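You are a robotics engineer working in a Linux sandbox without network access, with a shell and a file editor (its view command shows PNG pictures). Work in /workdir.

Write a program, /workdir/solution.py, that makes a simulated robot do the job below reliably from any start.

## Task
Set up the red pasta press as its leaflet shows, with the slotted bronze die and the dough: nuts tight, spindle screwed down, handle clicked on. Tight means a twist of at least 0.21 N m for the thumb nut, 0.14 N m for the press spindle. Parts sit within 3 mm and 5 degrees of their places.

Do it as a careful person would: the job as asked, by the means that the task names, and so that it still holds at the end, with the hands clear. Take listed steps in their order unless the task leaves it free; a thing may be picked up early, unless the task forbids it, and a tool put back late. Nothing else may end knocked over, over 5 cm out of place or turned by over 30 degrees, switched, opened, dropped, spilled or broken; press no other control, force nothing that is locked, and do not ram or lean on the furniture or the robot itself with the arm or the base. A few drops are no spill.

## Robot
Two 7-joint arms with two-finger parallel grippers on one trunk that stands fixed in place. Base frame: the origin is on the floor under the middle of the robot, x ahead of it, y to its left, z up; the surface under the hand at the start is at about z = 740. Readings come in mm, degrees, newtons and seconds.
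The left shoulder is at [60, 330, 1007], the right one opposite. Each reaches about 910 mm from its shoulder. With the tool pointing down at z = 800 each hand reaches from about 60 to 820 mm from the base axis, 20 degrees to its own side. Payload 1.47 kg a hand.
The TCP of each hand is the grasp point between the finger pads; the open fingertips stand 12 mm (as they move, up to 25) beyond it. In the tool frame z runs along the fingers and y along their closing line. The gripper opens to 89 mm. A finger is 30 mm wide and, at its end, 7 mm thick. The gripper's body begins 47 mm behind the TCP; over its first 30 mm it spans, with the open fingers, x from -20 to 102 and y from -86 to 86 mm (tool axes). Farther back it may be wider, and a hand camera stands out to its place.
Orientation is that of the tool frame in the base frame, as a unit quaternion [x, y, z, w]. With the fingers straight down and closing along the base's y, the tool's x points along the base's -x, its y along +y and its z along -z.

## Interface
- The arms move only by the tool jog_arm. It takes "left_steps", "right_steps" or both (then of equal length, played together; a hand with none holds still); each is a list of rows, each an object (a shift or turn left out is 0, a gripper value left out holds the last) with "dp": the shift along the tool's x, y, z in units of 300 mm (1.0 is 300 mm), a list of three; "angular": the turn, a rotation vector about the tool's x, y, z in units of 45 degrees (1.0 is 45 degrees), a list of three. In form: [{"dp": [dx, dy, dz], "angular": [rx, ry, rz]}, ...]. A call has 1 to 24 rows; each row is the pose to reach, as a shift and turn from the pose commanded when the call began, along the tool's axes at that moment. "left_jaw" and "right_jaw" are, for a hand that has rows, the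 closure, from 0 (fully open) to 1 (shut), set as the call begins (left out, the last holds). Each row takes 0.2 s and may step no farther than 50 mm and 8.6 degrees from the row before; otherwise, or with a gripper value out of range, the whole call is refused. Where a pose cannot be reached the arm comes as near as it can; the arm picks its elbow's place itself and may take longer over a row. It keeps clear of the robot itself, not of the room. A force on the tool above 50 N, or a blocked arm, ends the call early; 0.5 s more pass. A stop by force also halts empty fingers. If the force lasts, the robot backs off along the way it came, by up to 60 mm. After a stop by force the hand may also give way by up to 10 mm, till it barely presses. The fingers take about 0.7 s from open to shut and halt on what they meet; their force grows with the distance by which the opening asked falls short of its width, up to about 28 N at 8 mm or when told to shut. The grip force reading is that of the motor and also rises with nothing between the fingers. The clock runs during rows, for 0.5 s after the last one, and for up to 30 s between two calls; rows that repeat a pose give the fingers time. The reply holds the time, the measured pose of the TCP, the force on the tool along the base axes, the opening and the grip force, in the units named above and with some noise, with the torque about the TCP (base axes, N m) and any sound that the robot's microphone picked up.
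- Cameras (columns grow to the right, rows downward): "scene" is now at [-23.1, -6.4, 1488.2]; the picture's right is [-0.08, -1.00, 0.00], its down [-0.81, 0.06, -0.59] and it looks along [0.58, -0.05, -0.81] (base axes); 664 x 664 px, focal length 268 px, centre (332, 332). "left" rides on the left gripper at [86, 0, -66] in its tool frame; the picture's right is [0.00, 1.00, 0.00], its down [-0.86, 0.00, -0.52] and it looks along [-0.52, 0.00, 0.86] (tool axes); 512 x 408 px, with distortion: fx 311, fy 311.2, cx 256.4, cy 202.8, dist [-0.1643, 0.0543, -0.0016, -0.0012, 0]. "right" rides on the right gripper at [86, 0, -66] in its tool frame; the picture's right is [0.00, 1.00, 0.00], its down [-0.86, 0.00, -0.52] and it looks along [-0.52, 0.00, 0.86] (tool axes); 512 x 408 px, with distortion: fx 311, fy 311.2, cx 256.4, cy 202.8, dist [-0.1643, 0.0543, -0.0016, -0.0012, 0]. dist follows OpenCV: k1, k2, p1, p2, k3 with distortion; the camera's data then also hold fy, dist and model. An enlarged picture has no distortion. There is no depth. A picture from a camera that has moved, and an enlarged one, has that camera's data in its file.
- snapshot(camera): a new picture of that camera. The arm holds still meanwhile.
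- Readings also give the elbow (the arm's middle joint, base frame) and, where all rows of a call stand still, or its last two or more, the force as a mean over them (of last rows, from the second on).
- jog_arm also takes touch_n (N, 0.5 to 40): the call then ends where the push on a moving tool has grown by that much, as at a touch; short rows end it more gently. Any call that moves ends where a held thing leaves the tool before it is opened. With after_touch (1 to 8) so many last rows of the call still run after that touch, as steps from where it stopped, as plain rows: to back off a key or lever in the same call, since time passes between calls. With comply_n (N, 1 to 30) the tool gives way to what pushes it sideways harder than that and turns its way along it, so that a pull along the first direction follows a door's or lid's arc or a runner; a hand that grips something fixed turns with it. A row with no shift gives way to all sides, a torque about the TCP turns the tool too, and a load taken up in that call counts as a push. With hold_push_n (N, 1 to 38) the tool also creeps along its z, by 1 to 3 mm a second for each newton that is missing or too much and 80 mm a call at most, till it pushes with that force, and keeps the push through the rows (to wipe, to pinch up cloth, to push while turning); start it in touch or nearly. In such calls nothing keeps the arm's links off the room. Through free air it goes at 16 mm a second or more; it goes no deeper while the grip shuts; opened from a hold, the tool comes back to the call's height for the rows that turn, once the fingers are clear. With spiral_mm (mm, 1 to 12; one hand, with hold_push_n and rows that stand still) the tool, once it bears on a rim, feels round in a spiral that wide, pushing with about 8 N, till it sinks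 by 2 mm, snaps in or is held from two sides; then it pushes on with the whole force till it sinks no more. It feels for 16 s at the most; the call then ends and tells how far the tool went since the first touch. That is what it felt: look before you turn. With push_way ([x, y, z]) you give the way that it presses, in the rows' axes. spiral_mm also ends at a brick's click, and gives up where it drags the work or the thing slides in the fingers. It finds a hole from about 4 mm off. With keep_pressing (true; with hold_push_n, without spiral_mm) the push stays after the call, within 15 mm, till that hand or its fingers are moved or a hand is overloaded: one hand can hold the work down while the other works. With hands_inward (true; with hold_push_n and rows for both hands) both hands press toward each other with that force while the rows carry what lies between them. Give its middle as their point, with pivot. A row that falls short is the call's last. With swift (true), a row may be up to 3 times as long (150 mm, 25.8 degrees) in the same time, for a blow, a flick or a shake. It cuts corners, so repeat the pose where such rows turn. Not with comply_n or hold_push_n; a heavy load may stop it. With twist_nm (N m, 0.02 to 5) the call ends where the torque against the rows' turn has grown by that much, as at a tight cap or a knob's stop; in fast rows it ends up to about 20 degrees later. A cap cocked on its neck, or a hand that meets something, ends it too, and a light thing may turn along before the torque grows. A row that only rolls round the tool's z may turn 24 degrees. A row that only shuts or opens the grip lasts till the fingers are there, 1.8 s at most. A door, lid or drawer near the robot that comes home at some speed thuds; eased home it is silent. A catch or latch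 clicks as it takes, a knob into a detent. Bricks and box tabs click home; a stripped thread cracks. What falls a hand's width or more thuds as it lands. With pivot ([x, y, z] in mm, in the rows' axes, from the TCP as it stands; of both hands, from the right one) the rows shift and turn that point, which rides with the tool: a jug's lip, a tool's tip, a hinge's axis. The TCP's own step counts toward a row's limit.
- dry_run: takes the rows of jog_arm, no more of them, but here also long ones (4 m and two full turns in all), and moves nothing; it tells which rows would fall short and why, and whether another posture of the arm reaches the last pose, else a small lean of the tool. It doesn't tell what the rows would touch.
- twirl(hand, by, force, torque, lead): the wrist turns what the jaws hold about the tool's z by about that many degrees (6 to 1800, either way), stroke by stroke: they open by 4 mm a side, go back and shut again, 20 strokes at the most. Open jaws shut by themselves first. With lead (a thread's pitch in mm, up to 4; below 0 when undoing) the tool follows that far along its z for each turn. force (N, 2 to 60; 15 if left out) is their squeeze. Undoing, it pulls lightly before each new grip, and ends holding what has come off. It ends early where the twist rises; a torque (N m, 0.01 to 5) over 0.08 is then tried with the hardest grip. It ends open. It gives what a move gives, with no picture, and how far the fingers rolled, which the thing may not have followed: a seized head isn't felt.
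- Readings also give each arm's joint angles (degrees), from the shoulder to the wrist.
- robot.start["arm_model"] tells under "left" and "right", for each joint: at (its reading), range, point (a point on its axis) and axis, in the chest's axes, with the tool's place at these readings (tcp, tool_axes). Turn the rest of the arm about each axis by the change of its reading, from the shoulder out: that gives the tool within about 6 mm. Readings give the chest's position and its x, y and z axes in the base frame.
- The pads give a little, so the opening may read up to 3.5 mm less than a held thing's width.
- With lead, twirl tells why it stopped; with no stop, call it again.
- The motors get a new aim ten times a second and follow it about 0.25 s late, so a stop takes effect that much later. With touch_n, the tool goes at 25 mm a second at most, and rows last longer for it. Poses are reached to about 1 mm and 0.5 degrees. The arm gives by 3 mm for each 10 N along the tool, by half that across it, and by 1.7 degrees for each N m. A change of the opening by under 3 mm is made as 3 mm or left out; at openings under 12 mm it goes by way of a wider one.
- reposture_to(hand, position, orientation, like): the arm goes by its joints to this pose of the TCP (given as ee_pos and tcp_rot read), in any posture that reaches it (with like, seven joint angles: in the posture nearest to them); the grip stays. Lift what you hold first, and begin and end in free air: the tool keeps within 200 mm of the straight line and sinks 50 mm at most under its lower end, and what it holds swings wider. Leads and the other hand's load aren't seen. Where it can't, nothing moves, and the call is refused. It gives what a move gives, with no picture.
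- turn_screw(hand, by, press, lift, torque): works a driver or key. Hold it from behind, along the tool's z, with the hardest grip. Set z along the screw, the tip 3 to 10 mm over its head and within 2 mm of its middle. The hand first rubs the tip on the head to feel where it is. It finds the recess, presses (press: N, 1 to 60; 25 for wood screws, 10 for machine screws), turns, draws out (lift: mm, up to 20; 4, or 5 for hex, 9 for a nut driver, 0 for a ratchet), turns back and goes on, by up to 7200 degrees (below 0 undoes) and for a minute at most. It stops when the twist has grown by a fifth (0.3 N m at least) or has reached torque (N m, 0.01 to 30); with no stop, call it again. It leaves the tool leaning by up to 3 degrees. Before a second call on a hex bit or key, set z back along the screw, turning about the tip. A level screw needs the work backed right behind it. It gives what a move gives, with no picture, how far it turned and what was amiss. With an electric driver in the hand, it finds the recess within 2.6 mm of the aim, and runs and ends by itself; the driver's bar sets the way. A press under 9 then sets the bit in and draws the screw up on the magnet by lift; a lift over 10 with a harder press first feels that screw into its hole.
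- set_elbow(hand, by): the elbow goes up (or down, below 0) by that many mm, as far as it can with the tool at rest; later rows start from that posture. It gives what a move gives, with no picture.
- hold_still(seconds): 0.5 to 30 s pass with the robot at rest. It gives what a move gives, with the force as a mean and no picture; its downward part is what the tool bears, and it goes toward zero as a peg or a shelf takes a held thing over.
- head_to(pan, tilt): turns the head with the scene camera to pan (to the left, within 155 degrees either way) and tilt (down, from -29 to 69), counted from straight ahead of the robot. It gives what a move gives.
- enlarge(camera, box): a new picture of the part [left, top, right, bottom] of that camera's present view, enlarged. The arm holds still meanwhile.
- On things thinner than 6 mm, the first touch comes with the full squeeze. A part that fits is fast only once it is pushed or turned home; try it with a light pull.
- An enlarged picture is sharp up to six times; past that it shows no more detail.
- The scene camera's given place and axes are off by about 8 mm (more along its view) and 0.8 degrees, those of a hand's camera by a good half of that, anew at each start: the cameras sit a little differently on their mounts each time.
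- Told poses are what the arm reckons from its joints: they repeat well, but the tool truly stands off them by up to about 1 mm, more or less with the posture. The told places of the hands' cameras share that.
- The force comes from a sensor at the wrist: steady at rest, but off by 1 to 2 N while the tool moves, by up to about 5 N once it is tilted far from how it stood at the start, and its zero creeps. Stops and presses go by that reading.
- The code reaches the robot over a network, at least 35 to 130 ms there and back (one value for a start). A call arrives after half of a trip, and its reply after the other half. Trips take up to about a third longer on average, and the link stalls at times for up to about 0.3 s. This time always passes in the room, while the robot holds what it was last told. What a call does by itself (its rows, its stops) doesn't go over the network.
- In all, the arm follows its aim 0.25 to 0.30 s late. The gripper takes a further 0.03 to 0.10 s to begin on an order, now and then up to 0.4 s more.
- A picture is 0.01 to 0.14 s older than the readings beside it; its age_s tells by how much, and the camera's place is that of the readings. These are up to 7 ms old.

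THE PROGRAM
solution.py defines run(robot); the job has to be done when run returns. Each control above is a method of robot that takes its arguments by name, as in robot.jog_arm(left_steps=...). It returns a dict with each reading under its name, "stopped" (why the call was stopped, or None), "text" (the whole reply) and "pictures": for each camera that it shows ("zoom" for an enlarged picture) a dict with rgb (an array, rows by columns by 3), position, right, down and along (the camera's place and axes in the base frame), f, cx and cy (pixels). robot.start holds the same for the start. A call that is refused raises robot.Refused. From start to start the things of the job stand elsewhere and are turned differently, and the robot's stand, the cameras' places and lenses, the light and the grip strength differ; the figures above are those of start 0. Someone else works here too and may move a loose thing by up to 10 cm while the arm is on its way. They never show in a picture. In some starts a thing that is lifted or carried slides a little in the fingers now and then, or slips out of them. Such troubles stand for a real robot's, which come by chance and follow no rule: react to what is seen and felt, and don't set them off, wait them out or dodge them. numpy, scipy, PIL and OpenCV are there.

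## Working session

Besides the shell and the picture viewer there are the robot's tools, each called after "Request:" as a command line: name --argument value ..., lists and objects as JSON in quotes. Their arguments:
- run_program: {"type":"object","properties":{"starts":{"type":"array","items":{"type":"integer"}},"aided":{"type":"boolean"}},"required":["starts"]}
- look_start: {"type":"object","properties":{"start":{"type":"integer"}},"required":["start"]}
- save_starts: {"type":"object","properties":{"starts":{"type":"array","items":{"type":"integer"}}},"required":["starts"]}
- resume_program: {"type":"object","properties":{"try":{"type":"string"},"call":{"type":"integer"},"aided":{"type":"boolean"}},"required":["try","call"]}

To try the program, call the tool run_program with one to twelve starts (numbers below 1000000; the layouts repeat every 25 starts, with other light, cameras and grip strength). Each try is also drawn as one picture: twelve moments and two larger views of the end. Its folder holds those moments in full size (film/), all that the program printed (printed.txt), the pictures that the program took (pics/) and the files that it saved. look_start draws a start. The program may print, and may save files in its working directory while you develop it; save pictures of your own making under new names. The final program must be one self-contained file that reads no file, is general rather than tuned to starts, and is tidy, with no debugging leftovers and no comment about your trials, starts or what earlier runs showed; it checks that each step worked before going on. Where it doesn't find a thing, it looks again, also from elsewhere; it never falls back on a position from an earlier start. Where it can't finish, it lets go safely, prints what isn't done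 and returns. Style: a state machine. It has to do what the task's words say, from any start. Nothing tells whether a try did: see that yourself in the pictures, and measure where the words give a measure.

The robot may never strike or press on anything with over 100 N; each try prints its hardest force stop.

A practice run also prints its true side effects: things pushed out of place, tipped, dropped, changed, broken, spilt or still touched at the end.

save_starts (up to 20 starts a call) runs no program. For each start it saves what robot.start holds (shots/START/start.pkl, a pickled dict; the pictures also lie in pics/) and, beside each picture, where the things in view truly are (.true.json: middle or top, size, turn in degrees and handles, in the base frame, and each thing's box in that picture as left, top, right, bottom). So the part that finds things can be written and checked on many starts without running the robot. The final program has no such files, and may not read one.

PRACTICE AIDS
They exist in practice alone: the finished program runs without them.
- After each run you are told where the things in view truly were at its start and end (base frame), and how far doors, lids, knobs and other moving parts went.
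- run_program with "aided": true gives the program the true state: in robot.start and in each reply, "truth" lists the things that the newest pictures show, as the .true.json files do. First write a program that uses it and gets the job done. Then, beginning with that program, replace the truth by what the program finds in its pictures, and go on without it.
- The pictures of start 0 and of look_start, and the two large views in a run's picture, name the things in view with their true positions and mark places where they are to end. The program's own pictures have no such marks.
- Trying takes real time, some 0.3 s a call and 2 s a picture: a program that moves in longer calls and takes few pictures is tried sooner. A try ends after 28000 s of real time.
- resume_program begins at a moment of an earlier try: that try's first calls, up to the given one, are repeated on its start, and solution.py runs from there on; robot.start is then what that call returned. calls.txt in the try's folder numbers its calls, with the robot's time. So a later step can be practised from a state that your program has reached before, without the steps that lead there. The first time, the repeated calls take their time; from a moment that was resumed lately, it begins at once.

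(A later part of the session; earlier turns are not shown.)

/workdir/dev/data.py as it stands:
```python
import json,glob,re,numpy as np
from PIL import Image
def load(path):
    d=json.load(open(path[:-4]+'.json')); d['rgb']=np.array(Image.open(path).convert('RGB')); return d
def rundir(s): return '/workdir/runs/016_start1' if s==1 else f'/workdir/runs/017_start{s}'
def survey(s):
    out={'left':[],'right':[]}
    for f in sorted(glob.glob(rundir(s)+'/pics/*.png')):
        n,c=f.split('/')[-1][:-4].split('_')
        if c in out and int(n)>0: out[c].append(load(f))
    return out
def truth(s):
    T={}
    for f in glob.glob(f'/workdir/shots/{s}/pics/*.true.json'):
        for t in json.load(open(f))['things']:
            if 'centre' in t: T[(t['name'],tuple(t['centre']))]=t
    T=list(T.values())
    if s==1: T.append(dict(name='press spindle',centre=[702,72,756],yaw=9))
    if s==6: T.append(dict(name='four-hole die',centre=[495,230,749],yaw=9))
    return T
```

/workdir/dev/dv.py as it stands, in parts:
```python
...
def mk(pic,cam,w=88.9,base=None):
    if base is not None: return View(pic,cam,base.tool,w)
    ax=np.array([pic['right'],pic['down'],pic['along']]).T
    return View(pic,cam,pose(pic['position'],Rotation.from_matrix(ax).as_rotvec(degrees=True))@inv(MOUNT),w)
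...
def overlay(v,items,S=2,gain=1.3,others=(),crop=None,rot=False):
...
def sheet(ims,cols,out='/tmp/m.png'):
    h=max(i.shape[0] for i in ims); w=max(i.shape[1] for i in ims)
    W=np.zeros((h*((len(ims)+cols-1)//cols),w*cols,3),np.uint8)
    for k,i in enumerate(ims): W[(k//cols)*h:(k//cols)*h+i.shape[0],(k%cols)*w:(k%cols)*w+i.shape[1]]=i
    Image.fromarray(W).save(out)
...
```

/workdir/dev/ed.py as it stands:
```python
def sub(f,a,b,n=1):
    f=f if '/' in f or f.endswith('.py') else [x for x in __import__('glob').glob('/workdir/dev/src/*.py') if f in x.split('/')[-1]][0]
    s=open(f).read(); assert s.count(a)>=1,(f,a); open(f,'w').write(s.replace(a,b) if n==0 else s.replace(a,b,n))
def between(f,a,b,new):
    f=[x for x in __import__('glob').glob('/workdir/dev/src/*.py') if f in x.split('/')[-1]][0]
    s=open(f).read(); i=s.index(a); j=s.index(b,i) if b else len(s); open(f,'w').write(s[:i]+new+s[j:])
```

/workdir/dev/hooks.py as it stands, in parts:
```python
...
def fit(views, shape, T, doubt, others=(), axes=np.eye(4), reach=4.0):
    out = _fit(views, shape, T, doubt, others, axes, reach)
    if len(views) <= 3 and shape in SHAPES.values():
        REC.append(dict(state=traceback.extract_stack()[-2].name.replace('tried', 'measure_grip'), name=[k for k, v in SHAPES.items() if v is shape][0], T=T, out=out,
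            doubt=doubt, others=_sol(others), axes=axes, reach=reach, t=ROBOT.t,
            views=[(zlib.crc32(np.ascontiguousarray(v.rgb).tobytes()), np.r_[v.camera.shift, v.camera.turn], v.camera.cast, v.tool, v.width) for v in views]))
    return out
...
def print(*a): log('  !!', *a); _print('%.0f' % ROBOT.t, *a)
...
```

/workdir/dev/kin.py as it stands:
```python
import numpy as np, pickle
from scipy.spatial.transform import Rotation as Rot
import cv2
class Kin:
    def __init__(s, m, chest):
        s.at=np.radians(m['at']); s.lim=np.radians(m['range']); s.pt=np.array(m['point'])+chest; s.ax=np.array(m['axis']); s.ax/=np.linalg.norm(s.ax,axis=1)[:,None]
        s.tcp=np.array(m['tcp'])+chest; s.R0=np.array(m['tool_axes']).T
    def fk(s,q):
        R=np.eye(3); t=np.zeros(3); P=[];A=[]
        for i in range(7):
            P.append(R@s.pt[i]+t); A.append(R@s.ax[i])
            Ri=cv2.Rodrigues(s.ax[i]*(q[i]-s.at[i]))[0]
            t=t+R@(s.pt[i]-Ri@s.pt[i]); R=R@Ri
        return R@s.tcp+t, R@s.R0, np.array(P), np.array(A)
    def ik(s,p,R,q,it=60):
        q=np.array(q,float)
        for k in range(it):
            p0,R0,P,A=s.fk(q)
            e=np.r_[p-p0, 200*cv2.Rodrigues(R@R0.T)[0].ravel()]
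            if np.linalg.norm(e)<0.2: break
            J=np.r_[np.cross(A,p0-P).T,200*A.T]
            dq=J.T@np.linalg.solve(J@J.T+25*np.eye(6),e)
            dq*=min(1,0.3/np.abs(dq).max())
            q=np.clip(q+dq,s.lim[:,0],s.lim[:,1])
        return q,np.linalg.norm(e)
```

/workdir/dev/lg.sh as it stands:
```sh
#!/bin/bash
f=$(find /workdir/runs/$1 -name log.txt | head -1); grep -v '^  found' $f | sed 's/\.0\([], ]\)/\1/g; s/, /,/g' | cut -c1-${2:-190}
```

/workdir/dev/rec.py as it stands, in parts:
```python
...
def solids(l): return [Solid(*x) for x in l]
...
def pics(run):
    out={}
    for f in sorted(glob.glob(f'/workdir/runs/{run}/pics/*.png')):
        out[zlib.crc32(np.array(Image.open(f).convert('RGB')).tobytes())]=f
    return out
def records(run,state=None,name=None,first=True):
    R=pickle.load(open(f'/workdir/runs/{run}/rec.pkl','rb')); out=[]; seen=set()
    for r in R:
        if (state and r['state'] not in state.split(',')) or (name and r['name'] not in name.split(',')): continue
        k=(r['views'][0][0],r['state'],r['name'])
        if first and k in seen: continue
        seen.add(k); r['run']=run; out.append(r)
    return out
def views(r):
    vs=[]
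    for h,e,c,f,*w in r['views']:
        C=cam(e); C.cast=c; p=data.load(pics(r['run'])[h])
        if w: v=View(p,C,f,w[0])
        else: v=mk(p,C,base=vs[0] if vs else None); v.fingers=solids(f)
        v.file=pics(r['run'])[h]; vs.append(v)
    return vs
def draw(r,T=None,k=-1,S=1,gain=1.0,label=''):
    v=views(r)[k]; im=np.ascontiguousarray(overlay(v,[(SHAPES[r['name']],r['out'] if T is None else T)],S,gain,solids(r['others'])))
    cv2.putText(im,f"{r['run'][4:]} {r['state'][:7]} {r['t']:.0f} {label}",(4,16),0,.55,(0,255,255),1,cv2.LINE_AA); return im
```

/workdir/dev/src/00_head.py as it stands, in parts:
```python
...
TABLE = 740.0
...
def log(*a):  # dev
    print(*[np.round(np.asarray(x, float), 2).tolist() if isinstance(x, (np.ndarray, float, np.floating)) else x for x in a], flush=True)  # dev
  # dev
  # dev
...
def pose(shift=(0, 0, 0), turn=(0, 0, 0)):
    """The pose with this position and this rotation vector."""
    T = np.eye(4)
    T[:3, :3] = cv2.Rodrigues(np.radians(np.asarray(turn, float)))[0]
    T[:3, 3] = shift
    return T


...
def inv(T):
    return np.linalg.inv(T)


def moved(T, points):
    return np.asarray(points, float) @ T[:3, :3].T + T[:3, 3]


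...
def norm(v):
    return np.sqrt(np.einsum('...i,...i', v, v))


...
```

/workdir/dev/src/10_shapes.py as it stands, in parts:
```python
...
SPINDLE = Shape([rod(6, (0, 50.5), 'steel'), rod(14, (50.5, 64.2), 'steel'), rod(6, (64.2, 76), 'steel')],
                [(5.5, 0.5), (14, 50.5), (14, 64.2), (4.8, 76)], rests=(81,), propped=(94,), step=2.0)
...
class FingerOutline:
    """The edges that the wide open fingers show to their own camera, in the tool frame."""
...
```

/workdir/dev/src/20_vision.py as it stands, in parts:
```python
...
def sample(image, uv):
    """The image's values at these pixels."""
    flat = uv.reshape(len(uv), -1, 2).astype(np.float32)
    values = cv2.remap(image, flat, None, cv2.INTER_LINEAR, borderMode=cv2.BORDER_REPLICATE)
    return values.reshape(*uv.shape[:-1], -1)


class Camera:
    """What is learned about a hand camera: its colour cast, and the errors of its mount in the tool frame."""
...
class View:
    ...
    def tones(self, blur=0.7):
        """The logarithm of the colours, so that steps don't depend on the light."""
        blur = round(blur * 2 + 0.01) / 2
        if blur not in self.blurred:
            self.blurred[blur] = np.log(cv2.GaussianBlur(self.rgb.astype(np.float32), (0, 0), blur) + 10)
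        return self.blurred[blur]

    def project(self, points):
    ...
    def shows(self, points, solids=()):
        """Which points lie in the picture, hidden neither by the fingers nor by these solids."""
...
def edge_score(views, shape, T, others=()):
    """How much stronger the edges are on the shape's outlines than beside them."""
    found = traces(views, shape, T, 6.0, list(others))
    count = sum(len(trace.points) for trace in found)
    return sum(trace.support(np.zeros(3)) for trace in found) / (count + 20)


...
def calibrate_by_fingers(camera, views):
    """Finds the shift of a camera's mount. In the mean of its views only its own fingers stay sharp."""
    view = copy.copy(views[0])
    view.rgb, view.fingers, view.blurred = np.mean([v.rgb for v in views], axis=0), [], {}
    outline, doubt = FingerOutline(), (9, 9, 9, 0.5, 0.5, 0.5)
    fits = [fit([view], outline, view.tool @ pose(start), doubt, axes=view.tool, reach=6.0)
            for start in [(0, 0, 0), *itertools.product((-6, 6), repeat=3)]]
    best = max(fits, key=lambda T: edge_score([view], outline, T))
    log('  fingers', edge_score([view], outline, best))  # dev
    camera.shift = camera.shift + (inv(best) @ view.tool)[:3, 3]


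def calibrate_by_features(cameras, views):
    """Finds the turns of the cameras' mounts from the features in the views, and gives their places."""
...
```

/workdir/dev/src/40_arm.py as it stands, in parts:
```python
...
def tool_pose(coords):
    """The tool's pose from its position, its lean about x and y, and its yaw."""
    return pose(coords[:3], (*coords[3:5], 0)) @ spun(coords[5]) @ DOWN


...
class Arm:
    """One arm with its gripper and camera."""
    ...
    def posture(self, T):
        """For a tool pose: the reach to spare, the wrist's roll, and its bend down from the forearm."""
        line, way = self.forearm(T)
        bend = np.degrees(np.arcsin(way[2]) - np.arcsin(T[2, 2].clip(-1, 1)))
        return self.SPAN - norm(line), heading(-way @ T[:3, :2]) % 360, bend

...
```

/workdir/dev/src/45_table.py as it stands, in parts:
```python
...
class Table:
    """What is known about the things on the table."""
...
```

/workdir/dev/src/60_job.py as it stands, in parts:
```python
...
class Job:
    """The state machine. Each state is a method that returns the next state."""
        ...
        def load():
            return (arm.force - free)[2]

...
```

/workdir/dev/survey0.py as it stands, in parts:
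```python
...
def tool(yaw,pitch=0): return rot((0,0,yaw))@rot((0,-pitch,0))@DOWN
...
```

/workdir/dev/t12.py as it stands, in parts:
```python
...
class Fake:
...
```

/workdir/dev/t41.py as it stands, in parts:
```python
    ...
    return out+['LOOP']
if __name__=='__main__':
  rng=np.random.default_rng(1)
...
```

```bash
cd /workdir/dev; for s in 27 31; do echo "######## $s"; ./lg.sh 029_start$s 170 | grep -v "carry\|in press\|untwist\|walnut\| fetch \| put_down .*call\| survey \|choose" | sed "s/'name': //; s/'foot_top_z.*//" | head -90; done; ./lg.sh 029_start26 400 | grep "text:"
```

```text
######## 27
  fingers 0.39
  fingers 0.44
  cameras [0.83,-1.46,6.41,0.28,0.21,0.05] [-0.11,-2.62,1.02,0.24,-0.08,-0.24] [638.71,90.43,740] 90.11
===== die  [call 33]
   plan die right put_down cost 1 2.43 3.17 w 50 66 66 [582,250,770,30,-17,241] [379,-26,781,-41,23,240]
   look 0.45 [0.38,-0.07,0] [0,-0,-0]
   grasp 0.47 w 48 28.4 [-0.4,2,0.3]
   in hand 0.42 0.42 [-0.64,0.43,0] [-0.01,0.27,-0] w 48 [-0.5,-0.2,-2.5]
  TRUE {'slotted bronze die','centre': [372,-37,765],'yaw': 152,'tilt': 93,
   plan die left put_down cost 0 2.79 2.05 w 50 66 66 [367,-43,779,30,-18,239] [379,-47,771,15,26,150]
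   look 0.32 [0.21,0.52,0] [-0,0,-0.37]
   grasp 0.82 w 49.6 27.6 [1,0,1]
   in hand 0.28 0.28 [-1.63,-0.19,0] [0.09,-3.57,-0.12] w 49.6 [0.8,0.5,-4]
  TRUE {'slotted bronze die','centre': [371,-43,749],'yaw': 92,'tilt': 180,
   plan die left seat cost 0 0 1.71 w 50 66 66 [370,-43,770,-0,0,131] [639,90,844,0,0,120]
  OK die
===== first nut  [call 142]
   plan first nut right put_down cost 4.5 2.71 3.22 w 28 44 44 [543,-51,797,-22,-27,141] [350,98,771,-47,-0,270]
   look 0.45 [0.28,0.52,-0] [0,0,-0]
   grasp 0.66 w 27.6 27.5 [-0.2,-0.6,-0.4]
   in hand 0.38 0.38 [0.52,-0.04,0] [0.01,-0.59,0.01] w 27.6 [-0.6,-0.5,-0.9]
  TRUE {'thumb nut','centre': [549,-116,773],'yaw': 89,'tilt': 0,
  !! setup cannot force
   plan first nut left seat cost 0 0.06 0 w 28 44 44 [548,-116,793,-0,0,121] [639,145,964,0,0,100]
  OK first nut
===== piston  [call 229]
   plan piston right put_down cost 0 0.06 0.01 w 20 36 36 [556,67,783,0,0,201] [350,-150,783,-0,0,210]
   look 0.39 [-0.22,-0.62,0] [0,0,0]
   grasp 0.28 w 19.6 28.3 [-0.7,-0.7,0.8]
  dropped from [380.27,-150.09,928.97,2.12,-15.72,209.89]
  TRUE {'press piston','centre': [378,-117,754],'yaw': 91,'tilt': 0,
   plan piston left seat cost 0 0.02 0.01 w 20 36 36 [377,-117,783,-0,0,121] [639,90,925,0,0,160]
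  OK piston
===== handle  [call 273]
  !! setup cannot force
   plan handle right put_down cost 0 0.23 0.12 w 26 42 42 [689,-89,795,0,-0,269] [460,-42,769,0,0,180]
   look 0.25 [0.72,-0.44,0] [-0,-0,-0.22]
   grasp 0.92 w 26 27.7 [-0.8,-0.9,0.7]
   in hand 0.21 0.21 [-0.77,-0.15,-0] [0,-0.22,-0.07] w 26 [-0.8,-1,-0.1]
   plan handle left seat cost 0 0.14 0.22 w 26 42 42 [460,-42,769,0,0,180] [639,90,1006,0,0,90]
  OK handle
===== bridge  [call 326]
   plan bridge right put_down cost 0 0.12 0.03 w 28 44 44 [431,214,767,0,0,271] [434,150,767,-0,0,240]
   look 0.36 [1.03,-0.52,-0] [0,0,0.02]
   grasp 0.54 w 28 27.6 [-0.8,-1.3,0.8]
  dropped from [463.88,150.38,931.53,-29.74,-21.73,240]
  TRUE {'press bridge','centre': [465,121,747],'yaw': -152,'tilt': 180,
   plan bridge left seat cost 0 0.18 0.22 w 28 44 44 [463,121,767,0,0,208] [639,90,942,0,0,90]
  OK bridge
===== spindle  [call 373]
   plan spindle right put_down cost 0 0.27 0.3 w 28 44 44 [470,42,769,-3,3,225] [497,35,769,-2,3,210]
   look 0.2 [0.58,-1.37,-0] [0,-0,-0.65]
   grasp 0.66 w 27.6 27.6 [-0.8,-0.7,0.7]
  dropped from [526.76,34.16,880.85,4.63,-2.82,210.31]
  TRUE {'press spindle','centre': [475,4,752],'yaw': 81,'tilt': 80,
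   plan spindle right put_down cost 0 0.29 0.54 w 28 44 44 [488,13,769,2,-3,212] [503,59,769,3,2,300]
   look 0.34 [0.57,-0.3,-0] [0,-0,-0.06]
   grasp 0.9 w 27.6 27.8 [-0.7,-0.9,0.2]
   in hand 0.28 0.28 [-0.36,0.4,0] [0.01,-0.03,0.12] w 27.6 [-0.9,-0.8,-0.8]
   plan spindle right seat cost 1.25 2.58 3 w 28 44 44 [497,70,771,-31,-18,300] [630,80,997,35,-29,230]
  OK spindle
===== barrel  [call 435]
   plan barrel left put_down cost 0 0.01 0 w 49 65 65 [708,255,799,0,0,171] [438,26,799,0,0,140]
   look 0.3 [1.45,0.38,0] [-0,-0,0]
   grasp 0.46 w 48.8 28.2 [-0.7,0.1,1]
  dropped from [468.04,25.69,962.02,-13.77,-17.67,139.63]
  TRUE {'press barrel','centre': [568,-5,767],'yaw': 58,'tilt': 94,
   plan barrel right put_down cost 4 0.97 0.57 w 58 74 74 [538,6,782,-11,-2,163] [438,-5,782,6,-0,270]
   look 0.25 [0.49,0.89,0] [0,0,-0.11]
   grasp 0.85 w 57.2 27.1 [-0.9,-1.4,0.1]
   in hand 0.3 0.3 [-0.37,0.37,-0] [-0.06,-1.5,0.28] w 57.2 [-0.8,-0.7,-2.7]
   plan barrel right seat cost 0 4.69 5.82 w 49 56 56 [438,45,772,-49,-0,270] [633,90,878,0,-45,180]
  OK barrel
######## 31
  fingers 0.42
  fingers 0.44
  cameras [2.02,0.07,5.15,-0.17,0.52,-0.34] [-1.74,-5.49,2.78,0.04,0.24,0.15] [640.84,40.77,740] 90.1
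===== die  [call 33]
  !! setup cannot force
   plan die left seat cost 0.5 1.01 4.11 w 50 66 66 [719,47,771,1,-8,10] [641,38,845,8,0,90]
  OK die
===== first nut  [call 67]
   plan first nut left put_down cost 4.5 2.34 3.3 w 28 44 44 [522,-207,797,-27,-23,131] [485,-51,771,41,-24,60]
   look 0.45 [-0.88,-0.34,-0] [-0,0,0]
   grasp 0.59 w 27.3 27.9 [0.2,0.3,-0.2]
   in hand 0.33 0.33 [0.07,-0.03,0] [-0.01,-0.78,-0.01] w 27.3 [-0.3,0.1,-1]
  TRUE {'thumb nut','centre': [494,-33,754],'yaw': -30,'tilt': 90,
  !! setup cannot force
   plan first nut left seat cost 0 0.01 0 w 28 44 44 [502,-159,793,0,0,130] [641,96,964,0,0,90]
  OK first nut
===== piston  [call 154]
   plan piston left put_down cost 0 0.01 0.01 w 20 36 36 [513,96,783,-0,0,151] [494,106,783,0,0,150]
   look 0.37 [-1.68,-0.23,0] [0,0,-0]
   grasp 0.47 w 19.5 27.9 [-0.3,0.2,0.4]
  dropped from [524.25,106.13,912.3,29.5,-3.12,149.96]
  TRUE {'press piston','centre': [477,36,754],'yaw': -113,'tilt': 180,
   plan piston left put_down cost 3 1.6 0.34 w 41 57 57 [471,42,782,-14,-18,128] [502,101,781,3,4,150]
   look 0.39 [-0.37,-0.42,-0] [-0,-0,-0.4]
   grasp 1.05 w 40.7 27.8 [0.3,0.6,0.5]
   in hand 0.22 0.37 [-1.04,-0.09,1.37] [0,-4.84,0] w 40.7 [0.1,0.3,0.1]
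   plan piston right put_down cost 3 2.7 3.18 w 41 57 57 [490,108,777,-17,-30,150] [484,124,771,-39,-22,300]
   look 0.14 [-6.79,1.7,0] [-0,-0,0.78]
   grasp 0.76 w 40.3 28.1 [-0.1,-0.1,0.1]
   in hand 0.17 0.29 [-2.32,0.11,3.87] [0,29.47,0] w 40.3 [-0.2,-0.2,-0.5]
  TRUE {'press piston','centre': [499,94,756],'yaw': 39,'tilt': 123,
   plan piston left put_down cost 3 2.47 3.48 w 41 57 57 [499,88,777,35,9,119] [494,86,771,45,-0,270]
   look 0.36 [-1.55,1.5,-0] [0,0,0.33]
   grasp 0.37 w 40.3 27.9 [-0.1,-0.3,0.2]
   in hand 0.33 0.33 [0.14,-0.18,-0] [0,-0.45,0.04] w 40.3 [-0.4,-0.3,-0.5]
  TRUE {'press piston','centre': [499,94,754],'yaw': 167,'tilt': 0,
   plan piston left seat cost 0 0 0.01 w 20 36 36 [499,95,783,-0,0,151] [641,41,925,0,0,150]
  OK piston
===== handle  [call 325]
  !! setup cannot force
   plan handle left seat cost 0 0.63 0.75 w 26 42 42 [640,-123,795,-7,-3,116] [641,43,1006,-8,-0,90]
  OK handle
===== bridge  [call 359]
   plan bridge left put_down cost 0 0.04 0.02 w 28 44 44 [363,-83,767,-0,0,115] [378,-90,767,0,0,120]
   look 0.33 [-0.5,-0.48,0] [-0,-0,-0.02]
   grasp 0.61 w 27.9 27.4 [-0.4,-0.3,1]
  dropped from [408.66,-89.93,880.64,15.1,-6.84,120.22]
  TRUE {'press bridge','centre': [432,-66,747],'yaw': 110,'tilt': 0,
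   plan bridge left seat cost 0 0.08 0.21 w 28 44 44 [433,-66,767,0,0,110] [641,41,942,0,0,90]
  OK bridge
===== spindle  [call 401]
   plan spindle left put_down cost 0 0.39 0.27 w 28 44 44 [366,34,769,0,4,178] [341,-135,769,3,2,120]
   look 0.25 [-1.77,0.31,-0] [0,0,1.11]
   grasp 0.86 w 27.5 27.8 [-0.4,0.2,0.7]
  dropped from [371.27,-134.23,922.17,-14.29,-22.82,119.83]
  TRUE {'press spindle','centre': [495,-296,752],'yaw': 27,'tilt': 80,
   plan spindle left seat cost 1.25 2.42 3.33 w 28 44 44 [477,-272,771,-29,-21,127] [630,50,997,-29,-35,320]
  OK spindle
===== barrel  [call 445]
   plan barrel left put_down cost 0 0.01 0 w 49 65 65 [681,207,799,-0,-0,171] [350,-150,799,0,0,120]
   look 0.25 [-0.66,-0.52,0] [-0,-0,0]
   grasp 0.08 w 48.3 27.8 [-0.5,-0.2,1.4]
  dropped from [380.07,-149.98,951.11,-18.87,-17.96,119.98]
  TRUE {'press barrel','centre': [471,-588,767],'yaw': -60,'tilt': 94,
  !! it is not to be seen
1300.5 recover barrel  [call 488]
  TRUE {'press barrel','centre': [471,-588,767],'yaw': -60,'tilt': 94,
  !! it is not to be seen
   text: ['t: 2328.6','right hand out of reach,approached as far as the arm can: row 5 (row 5: the arm would meet the other arm; short by 42 mm and 2 degrees)',"right joints allow a turn about the tool's z of: [0,-290]"] [-98.9,-48.5,175,56.3,-41.8,92.6,123.8]
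   text: ['t: 2437.8','right hand out of reach,approached as far as the arm can: row 20 (row 20: the arm would meet the other arm; short by 19 mm and 1 degrees)',"right joints allow a turn about the tool's z of: [20,-300]"] [61,68.1,42.5,49.6,-78.1,106.5,131.6]
```

```bash
cd /workdir/dev; export OMP_NUM_THREADS=1; grep -h "fingers 0\|cameras" /workdir/runs/02[5-9]*/log.txt | paste - - - | sed 's/  fingers//g; s/  cameras//; s/, /,/g' | cut -c1-120; cat > t42.py <<'E'
from dv import *
def first_survey(run):
    fs=sorted(glob.glob(f'/workdir/runs/{run}/pics/*.png')); fs=[f for f in fs if not f.split('/')[-1].startswith('000')][:14]
    C={k:Camera() for k in ('left','right')}
    return C,[mk(data.load(f),C['left' if 'left' in f else 'right']) for f in fs]
if __name__=='__main__':
    C,vs=first_survey('029_start35'); ims=[]
    for k in C:
        V=[v for v in vs if v.camera is C[k]]
        view=copy.copy(V[0]); view.rgb,view.fingers,view.blurred=np.mean([v.rgb for v in V],axis=0),[],{}
        o=FingerOutline(); fits=[]
        for start in [(0,0,0),*itertools.product((-6,6),repeat=3)]:
            T=fit([view],o,view.tool@pose(start),(9,9,9,.5,.5,.5),axes=view.tool,reach=6.0); fits.append((edge_score([view],o,T),T)); print(k,start,round(fits[-1][0],2),(inv(T)@view.tool)[:3,3])
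        ims.append(overlay(view,[(o,max(fits,key=lambda f:f[0])[1])],2,2.0)[350:])
    sheet(ims,1)
E
python3 t42.py
```

```text
 0.44	 0.45	 [-1.62,-7.48,2.43,-0.18,0.27,-0.1] [-1.14,1.52,3.9,0.04,0.54,0.05] [639.71,90.71,740.0] 89.97
 0.35	 0.38	 [-4.61,1.88,-3.36,0.28,0.4,-0.23] [2.68,-8.68,-5.65,0.07,0.24,0.07] [640.19,90.5,740.0] 90.12
 0.47	 0.45	 [5.04,1.74,1.99,0.32,0.23,0.16] [-1.06,-1.37,5.44,0.09,0.56,0.32] [640.0,-59.57,740.0] 89.99
 0.46	 0.43	 [0.09,-0.27,1.1,-0.12,-0.16,-0.1] [-1.36,-1.84,5.5,-0.41,0.72,0.0] [639.88,40.93,740.0] 90.16
 0.44	 0.43	 [-3.98,0.98,-4.01,0.28,0.41,0.18] [-3.23,3.68,0.69,-0.11,0.28,-0.24] [639.85,40.88,740.0] 90.04
 0.38	 0.36	 [-4.7,-0.05,2.3,0.0,-0.42,0.4] [4.53,-3.14,-6.0,-0.26,-0.26,0.1] [639.69,39.63,740.0] 89.94
 0.4	 0.43	 [4.42,-3.77,-4.98,0.23,0.42,0.02] [2.0,1.04,-2.72,-0.07,-0.01,0.44] [639.84,40.43,740.0] 90.08
 0.46	 0.46	 0.42
 0.43	 [-5.36,-0.69,6.67,0.47,-0.39,0.26] [1.95,-3.83,-0.47,0.21,-0.12,0.47] [640.18,40.31,740.0] 90.04	 0.35
 0.38	 [-4.52,1.9,-3.26,0.29,0.39,-0.24] [2.7,-8.58,-5.65,0.07,0.23,0.11] [640.35,90.37,740.0] 90.09	 0.45
 0.42	 [6.71,-2.29,0.27,0.54,0.11,-0.31] [-3.61,-4.64,-4.46,0.41,0.07,-0.13] [690.28,-9.63,740.0] 90.14	 0.41
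 0.39	 [3.8,0.92,-9.94,0.58,0.0,-0.0] [2.83,2.59,-2.01,-0.1,-0.27,-0.08] [639.8,40.55,740.0] 90.05	 0.46
 0.46	 [-0.88,0.41,-3.88,-0.05,0.64,0.34] [1.08,-1.39,-5.86,0.17,-0.37,0.21] [640.6,-59.52,740.0] 90.06	 0.44
 0.43	 [-5.96,3.7,6.5,-0.18,0.33,-0.77] [-2.63,2.55,2.21,0.13,0.31,-0.43] [639.74,40.14,740.0] 90.01	 0.4
 0.4	 [-4.49,-1.07,7.38,-0.13,0.24,-0.21] [-1.93,2.3,0.92,-0.38,0.05,0.21] [641.45,89.74,740.0] 90.0	 0.44
 0.46	 [0.24,0.78,-3.01,0.37,0.22,0.19] [1.3,-1.51,-4.83,0.58,0.07,0.15] [690.02,-10.2,740.0] 89.97	 0.44
 0.47	 [-1.63,-2.4,7.0,-0.04,0.09,-0.17] [2.19,-1.66,3.97,0.01,-0.03,0.5] [640.08,-59.24,740.0] 90.11	 0.41
 0.45	 [7.44,-2.21,-2.03,0.08,0.1,-0.06] [5.44,2.03,-3.39,-0.47,-0.16,0.14] [639.4,40.54,740.0] 89.98	 0.47
 0.47	 [-0.92,2.17,-5.68,0.37,-0.01,-0.25] [-3.4,-0.8,-5.13,-0.04,0.39,-0.46] [639.86,41.33,740.0] 90.17	 0.45
 0.46	 [-0.92,4.56,-6.15,0.04,0.01,-0.14] [1.92,0.27,-2.95,-0.01,-0.42,0.19] [639.98,40.46,740.0] 90.12	 0.42
 0.4	 [-7.1,-6.56,9.94,0.4,0.72,-0.29] [3.19,-1.3,-1.03,-0.28,0.22,0.08] [640.03,40.29,740.0] 90.1	 0.39
 0.44	 [0.83,-1.46,6.41,0.28,0.21,0.05] [-0.11,-2.62,1.02,0.24,-0.08,-0.24] [638.71,90.43,740.0] 90.11	 0.42
 0.44	 [2.02,0.07,5.15,-0.17,0.52,-0.34] [-1.74,-5.49,2.78,0.04,0.24,0.15] [640.84,40.77,740.0] 90.1	 0.44
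 0.23	 [1.79,1.47,-5.75,0.03,0.33,-0.02] [13.32,7.74,-0.57,1.96,-3.08,1.06] [639.59,41.04,740.0] 90.15	
left (0, 0, 0) 0.43 [ 1.83  1.34 -5.7 ]
left (-6, -6, -6) 0.43 [ 1.83  1.34 -5.7 ]
left (-6, -6, 6) 0.43 [ 1.83  1.34 -5.7 ]
left (-6, 6, -6) 0.04 [ 5.95 -1.74  7.23]
left (-6, 6, 6) 0.2 [  6.57  -1.8  -11.41]
left (6, -6, -6) 0.1 [ 0.79  1.1  14.28]
left (6, -6, 6) 0.43 [ 1.83  1.34 -5.7 ]
left (6, 6, -6) 0.14 [-2.33 -1.61 -0.62]
left (6, 6, 6) 0.43 [ 1.83  1.34 -5.7 ]
right (0, 0, 0) 0.19 [8.91 4.6  3.85]
right (-6, -6, -6) 0.23 [13.26  7.64 -0.61]
right (-6, -6, 6) 0.23 [13.26  7.64 -0.61]
right (-6, 6, -6) 0.22 [  3.64 -12.51   6.7 ]
right (-6, 6, 6) 0.12 [  2.86 -11.71  -4.65]
right (6, -6, -6) 0.2 [-6.57 -0.17 11.1 ]
right (6, -6, 6) 0.09 [-6.21 -0.18 -1.21]
right (6, 6, -6) 0.16 [-11.47  -4.25   5.51]
right (6, 6, 6) 0.08 [-8.32 -2.05 -9.98]
```

View /tmp/m.png

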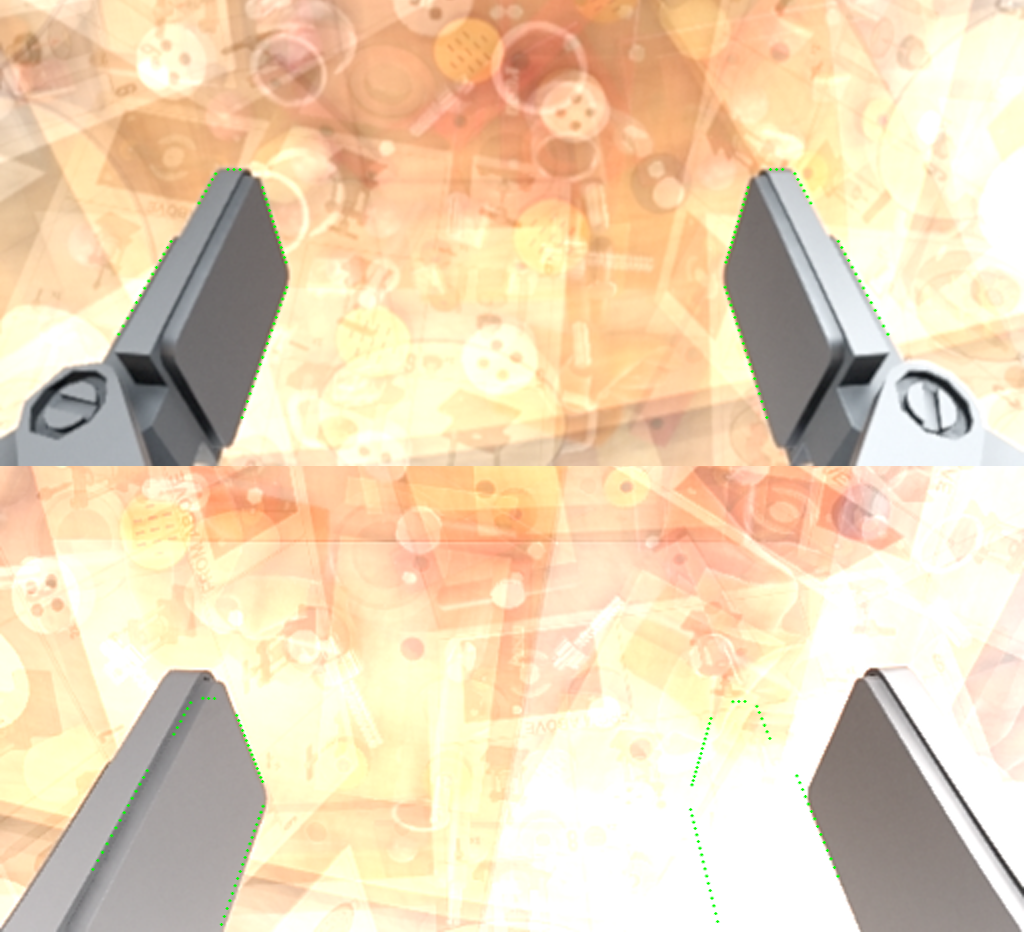

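```bash
cd /workdir/dev; export OMP_NUM_THREADS=1; cat > /tmp/e.py <<'E'
from ed import *
sub('vision',"""    outline, doubt = FingerOutline(), (9, 9, 9, 0.5, 0.5, 0.5)
    fits = [fit([view], outline, view.tool @ pose(start), doubt, axes=view.tool, reach=6.0)
            for start in [(0, 0, 0), *itertools.product((-6, 6), repeat=3)]]
""","""    outline, doubt = FingerOutline(), (9, 9, 9, 0.5, 0.5, 0.5)
    starts = itertools.product((-9, 0, 9), (-9, 0, 9), range(-24, 25, 8))
    fits = [fit([view], outline, view.tool @ pose(view.mount[:3, :3] @ start), doubt, axes=view.tool, reach=6.0)
            for start in starts]
""")
E
PYTHONPATH=. python3 /tmp/e.py; cat > t43.py <<'E'
from t42 import *
for run in ['029_start35','029_start26','027_start6','028_start36']:
    C,vs=first_survey(run)
    for k in C:
        t0=time.time(); calibrate_by_fingers(C[k],[v for v in vs if v.camera is C[k]]); print(run,k,C[k].shift,C[k].shift@vs[0].mount[:3,:3],'%.1fs'%(time.time()-t0))
    if run=='029_start35':
        calibrate_by_features(list(C.values()),vs); print([c.turn for c in C.values()])
E
python3 t43.py; python3 - <<'E'
import re,glob,numpy as np
S=[]
for f in glob.glob('/workdir/runs/0*/log.txt'):
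    for l in open(f):
        if 'cameras' in l:
            a=re.findall(r'\[([^\]]*)\]',l)
            S+=[tuple(np.round(np.array(x.split(','),float)[:3])) for x in a[:2]]
S=np.array(list(set(S))); M=np.array([[0,1,0],[-.8561,0,-.5168],[-.5168,0,.8561]]).T
print(len(S),(S@M).std(0),np.abs(S@M).max(0))
E
```

```text
  fingers 0.43
029_start35 left [ 1.83  1.35 -5.7 ] [ 1.35  1.38 -5.83] 1.6s
  fingers 0.4
029_start35 right [-11.73  -4.23  16.84] [-4.23  1.33 20.48] 1.6s
[array([ 0.02,  0.37, -0.15]), array([ 0.14,  0.09, -0.  ])]
  fingers 0.42
029_start26 left [-7.09 -6.73  9.99] [-6.73  0.91 12.22] 1.6s
  fingers 0.4
029_start26 right [ 3.09 -1.39 -1.17] [-1.39 -2.04 -2.6 ] 1.6s
  fingers 0.41
027_start6 left [ 3.76  1.25 -9.98] [  1.25   1.94 -10.49] 1.6s
  fingers 0.39
027_start6 right [ 2.86  2.69 -1.97] [ 2.69 -1.44 -3.16] 1.7s
  fingers 0.47
028_start36 left [-0.96  2.18 -5.73] [ 2.18  3.79 -4.41] 1.7s
  fingers 0.47
028_start36 right [-3.45 -0.72 -5.2 ] [-0.72  5.64 -2.67] 1.6s
54 [3.33359053 3.49632489 4.93200866] [ 9.     10.6125 12.1786]
```

```bash
cd /workdir/dev; export OMP_NUM_THREADS=1; cat > t44.py <<'E'
from t42 import *
def all_views(run):
    C,vs=first_survey(run); T=Table(); 
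    for c in C.values(): calibrate_by_fingers(c,[v for v in vs if v.camera is c])
    calibrate_by_features(list(C.values()),vs)
    top = np.mgrid[330:600:15, -120:220:15, TABLE:TABLE + 1].reshape(3, -1).T
    for camera in C.values():
        camera.cast = np.median(np.vstack([sample(view.tones(), view.project(top))[view.shows(top)] for view in vs if view.camera is camera]), axis=0)
    fs=[f for f in sorted(glob.glob(f'/workdir/runs/{run}/pics/*.png'),key=lambda f:int(f.split('/')[-1].split('_')[0])) if not f.split('/')[-1].startswith('000')]
    surveys=[]; cur=[]
    for k,f in enumerate(fs):
        if 'zoom' in f or (k+1<len(fs) and 'zoom' in fs[k+1]): continue
        cur.append(f)
        if len(cur)==14: surveys.append(cur); cur=[]
    return C,[[mk(data.load(f),C['left' if 'left' in f else 'right']) for f in s] for s in surveys]
def crops(vs,p,n=5,h=110,S=5):
    p=np.array([p],float); vs=sorted([v for v in vs if v.shows(p)[0]],key=lambda v:norm(v.eye-p[0]))[:n]
    return [overlay(v,[],S,1.1,crop=(p[0],h)) for v in vs]
if __name__=='__main__':
    C,S=all_views('029_start27'); print(len(S))
    sheet(crops(S[0],(590,261,755),6,130)+crops(S[2],(371,-43,755),6,130)+crops(S[0],(432,214,754),6,130,2)+crops(S[-1],(465,121,754),6,130,2),6)
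E
python3 t44.py
```

```text
  fingers 0.39
  fingers 0.44
10
```

View /tmp/m.png

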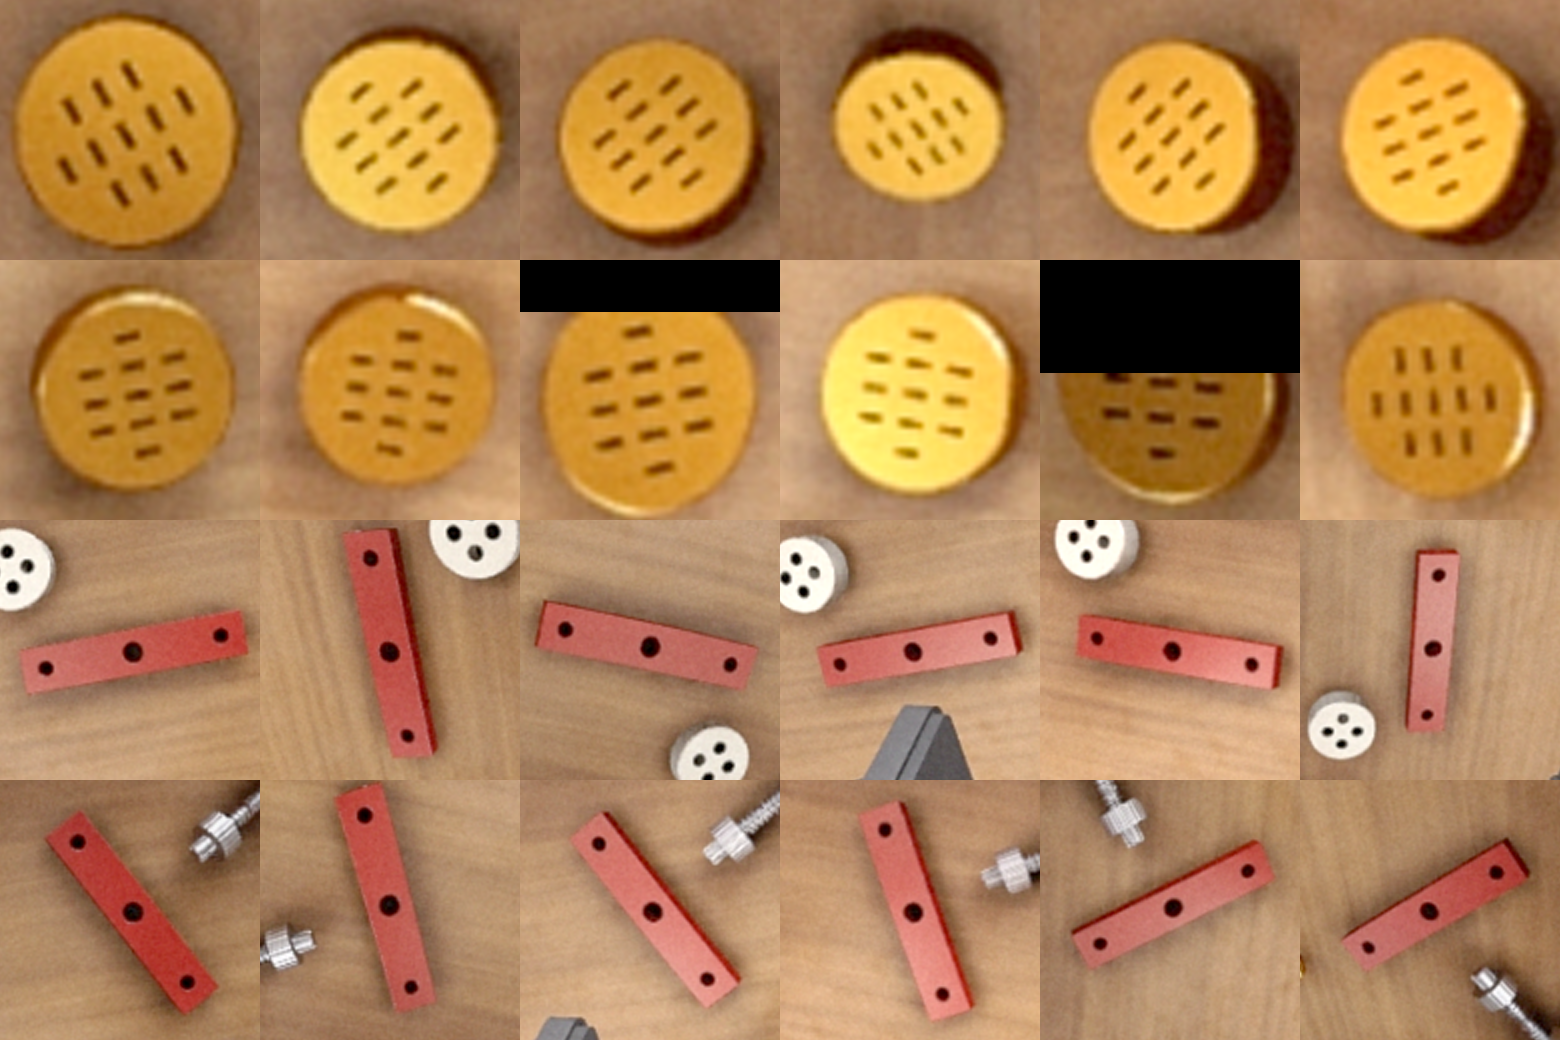

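```bash
cd /workdir/dev; export OMP_NUM_THREADS=1; cat > t45.py <<'E'
from dv import *
from kin import Kin
from t12 import Fake
S=Fake.start; K={s:Kin(S['arm_model'][s],np.array(S['chest position'])) for s in ('left','right')}
print(np.degrees(K['left'].lim).round().tolist())
J=Job(Fake)
for p in [(380,380,1130),(300,520,1130),(400,520,1130),(400,560,1130),(450,520,1130),(380,600,1130),(420,540,1150)]:
  for arm in J.arms:
    T=tool_pose((p[0],p[1]*arm.sign,p[2],0,0,180)); k=K[arm.side]
    q=np.radians(Arm.AT_EASE)
    q,e=k.ik(T[:3,3],T[:3,:3],q,300)
    print(p,arm.side,np.degrees(q).round(),round(e,1),'spare %.0f'%arm.posture(T)[0],k.fk(q)[2][3].round())
E
python3 t45.py
```

```text
[[-175.0, 175.0], [-116.0, 118.0], [-175.0, 175.0], [-3.0, 181.0], [-175.0, 175.0], [-95.0, 178.0], [-175.0, 175.0]]
(380, 380, 1130) left [ -2. -28.  -5. 117.  -2.  92.  -6.] 0.0 spare 199 [ -33.  331. 1290.]
(380, 380, 1130) right [ -2. -28.  -5. 117.  -2.  92.  -6.] 0.0 spare 199 [ -33. -331. 1290.]
(300, 520, 1130) left [ -7. -35. -21. 119. -12.  94. -25.] 0.1 spare 208 [ -68.  333. 1276.]
(300, 520, 1130) right [ -7. -35. -21. 119. -12.  94. -25.] 0.1 spare 208 [ -67. -333. 1276.]
(400, 520, 1130) left [ -6. -17. -19. 107.  -5.  90. -24.] 0.0 spare 159 [  20.  343. 1302.]
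(400, 520, 1130) right [ -6. -17. -19. 106.  -5.  90. -24.] 0.0 spare 159 [  20. -343. 1302.]
(400, 560, 1130) left [ -7. -13. -23. 103.  -5.  89. -29.] 0.0 spare 145 [  38.  348. 1303.]
(400, 560, 1130) right [ -7. -13. -23. 103.  -5.  89. -29.] 0.0 spare 145 [  38. -348. 1303.]
(450, 520, 1130) left [ -6.  -8. -18.  98.  -2.  89. -24.] 0.1 spare 129 [  68.  347. 1304.]
(450, 520, 1130) right [ -6.  -8. -18.  98.  -2.  89. -24.] 0.1 spare 129 [  68. -347. 1304.]
(380, 600, 1130) left [ -7. -12. -28. 101.  -6.  89. -35.] 0.0 spare 140 [  41.  353. 1303.]
(380, 600, 1130) right [ -7. -12. -28. 101.  -6.  89. -35.] 0.0 spare 140 [  41. -353. 1303.]
(420, 540, 1150) left [ -6. -11. -21.  97.  -4.  93. -27.] 0.2 spare 126 [  52.  348. 1304.]
(420, 540, 1150) right [ -6. -11. -21.  97.  -4.  93. -27.] 0.2 spare 126 [  52. -348. 1304.]
```

```bash
cd /workdir/dev; export OMP_NUM_THREADS=1; cat > t46.py <<'E'
from rec import *
R=records('029_start26','fetch','spindle'); ims=[]
for r in R[:2]:
    vs=views(r); o=solids(r['others'])
    print(moved(r['T'],SPINDLE.middle),moved(r['out'],SPINDLE.middle),r['T'][:3,2],edge_score(vs[1:],SPINDLE,r['T'],o),edge_score(vs[1:],SPINDLE,r['out'],o))
    ims+=[draw(r,r['T'],gain=1.3),draw(r,gain=1.3),draw(r,r['T'],k=0,gain=1.3)]
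sheet(ims,3)
E
python3 t46.py; grep -n "found spindle" /workdir/runs/029_start26/log.txt | cut -c1-120 | tail -5;  grep -n "!!" /workdir/runs/029_start26/log.txt
```

```text
[701.92  70.5  751.7 ] [695.9   66.12 751.7 ] [ 0.41 -0.9   0.16] 0.031830333 0.13717717
[701.42  70.55 751.7 ] [695.92  66.45 751.7 ] [ 0.42 -0.9   0.16] 0.040448092 0.13870122
300:  found spindle 0.14 [701.92, 70.5, 751.7] [0.41, -0.9, 0.16] 0.14
321:  found spindle 0.14 [701.42, 70.55, 751.7] [0.42, -0.9, 0.16] 0.14
340:  found spindle 0.15 [704.1, 71.9, 751.7] [0.41, -0.9, 0.16] 0.15
365:  found spindle 0.15 [704.29, 71.58, 751.7] [0.4, -0.9, 0.16] 0.15
387:  found spindle 0.13 [704.27, 71.81, 751.7] [0.42, -0.89, 0.16] 0.13
80:  !! setup cannot force
309:  !! setup the fingers met something on the way in
326:  !! the fingers met something on the way in
347:  !! the fingers met something on the way in
372:  !! the arm fell short
393:  !! the arm fell short
```

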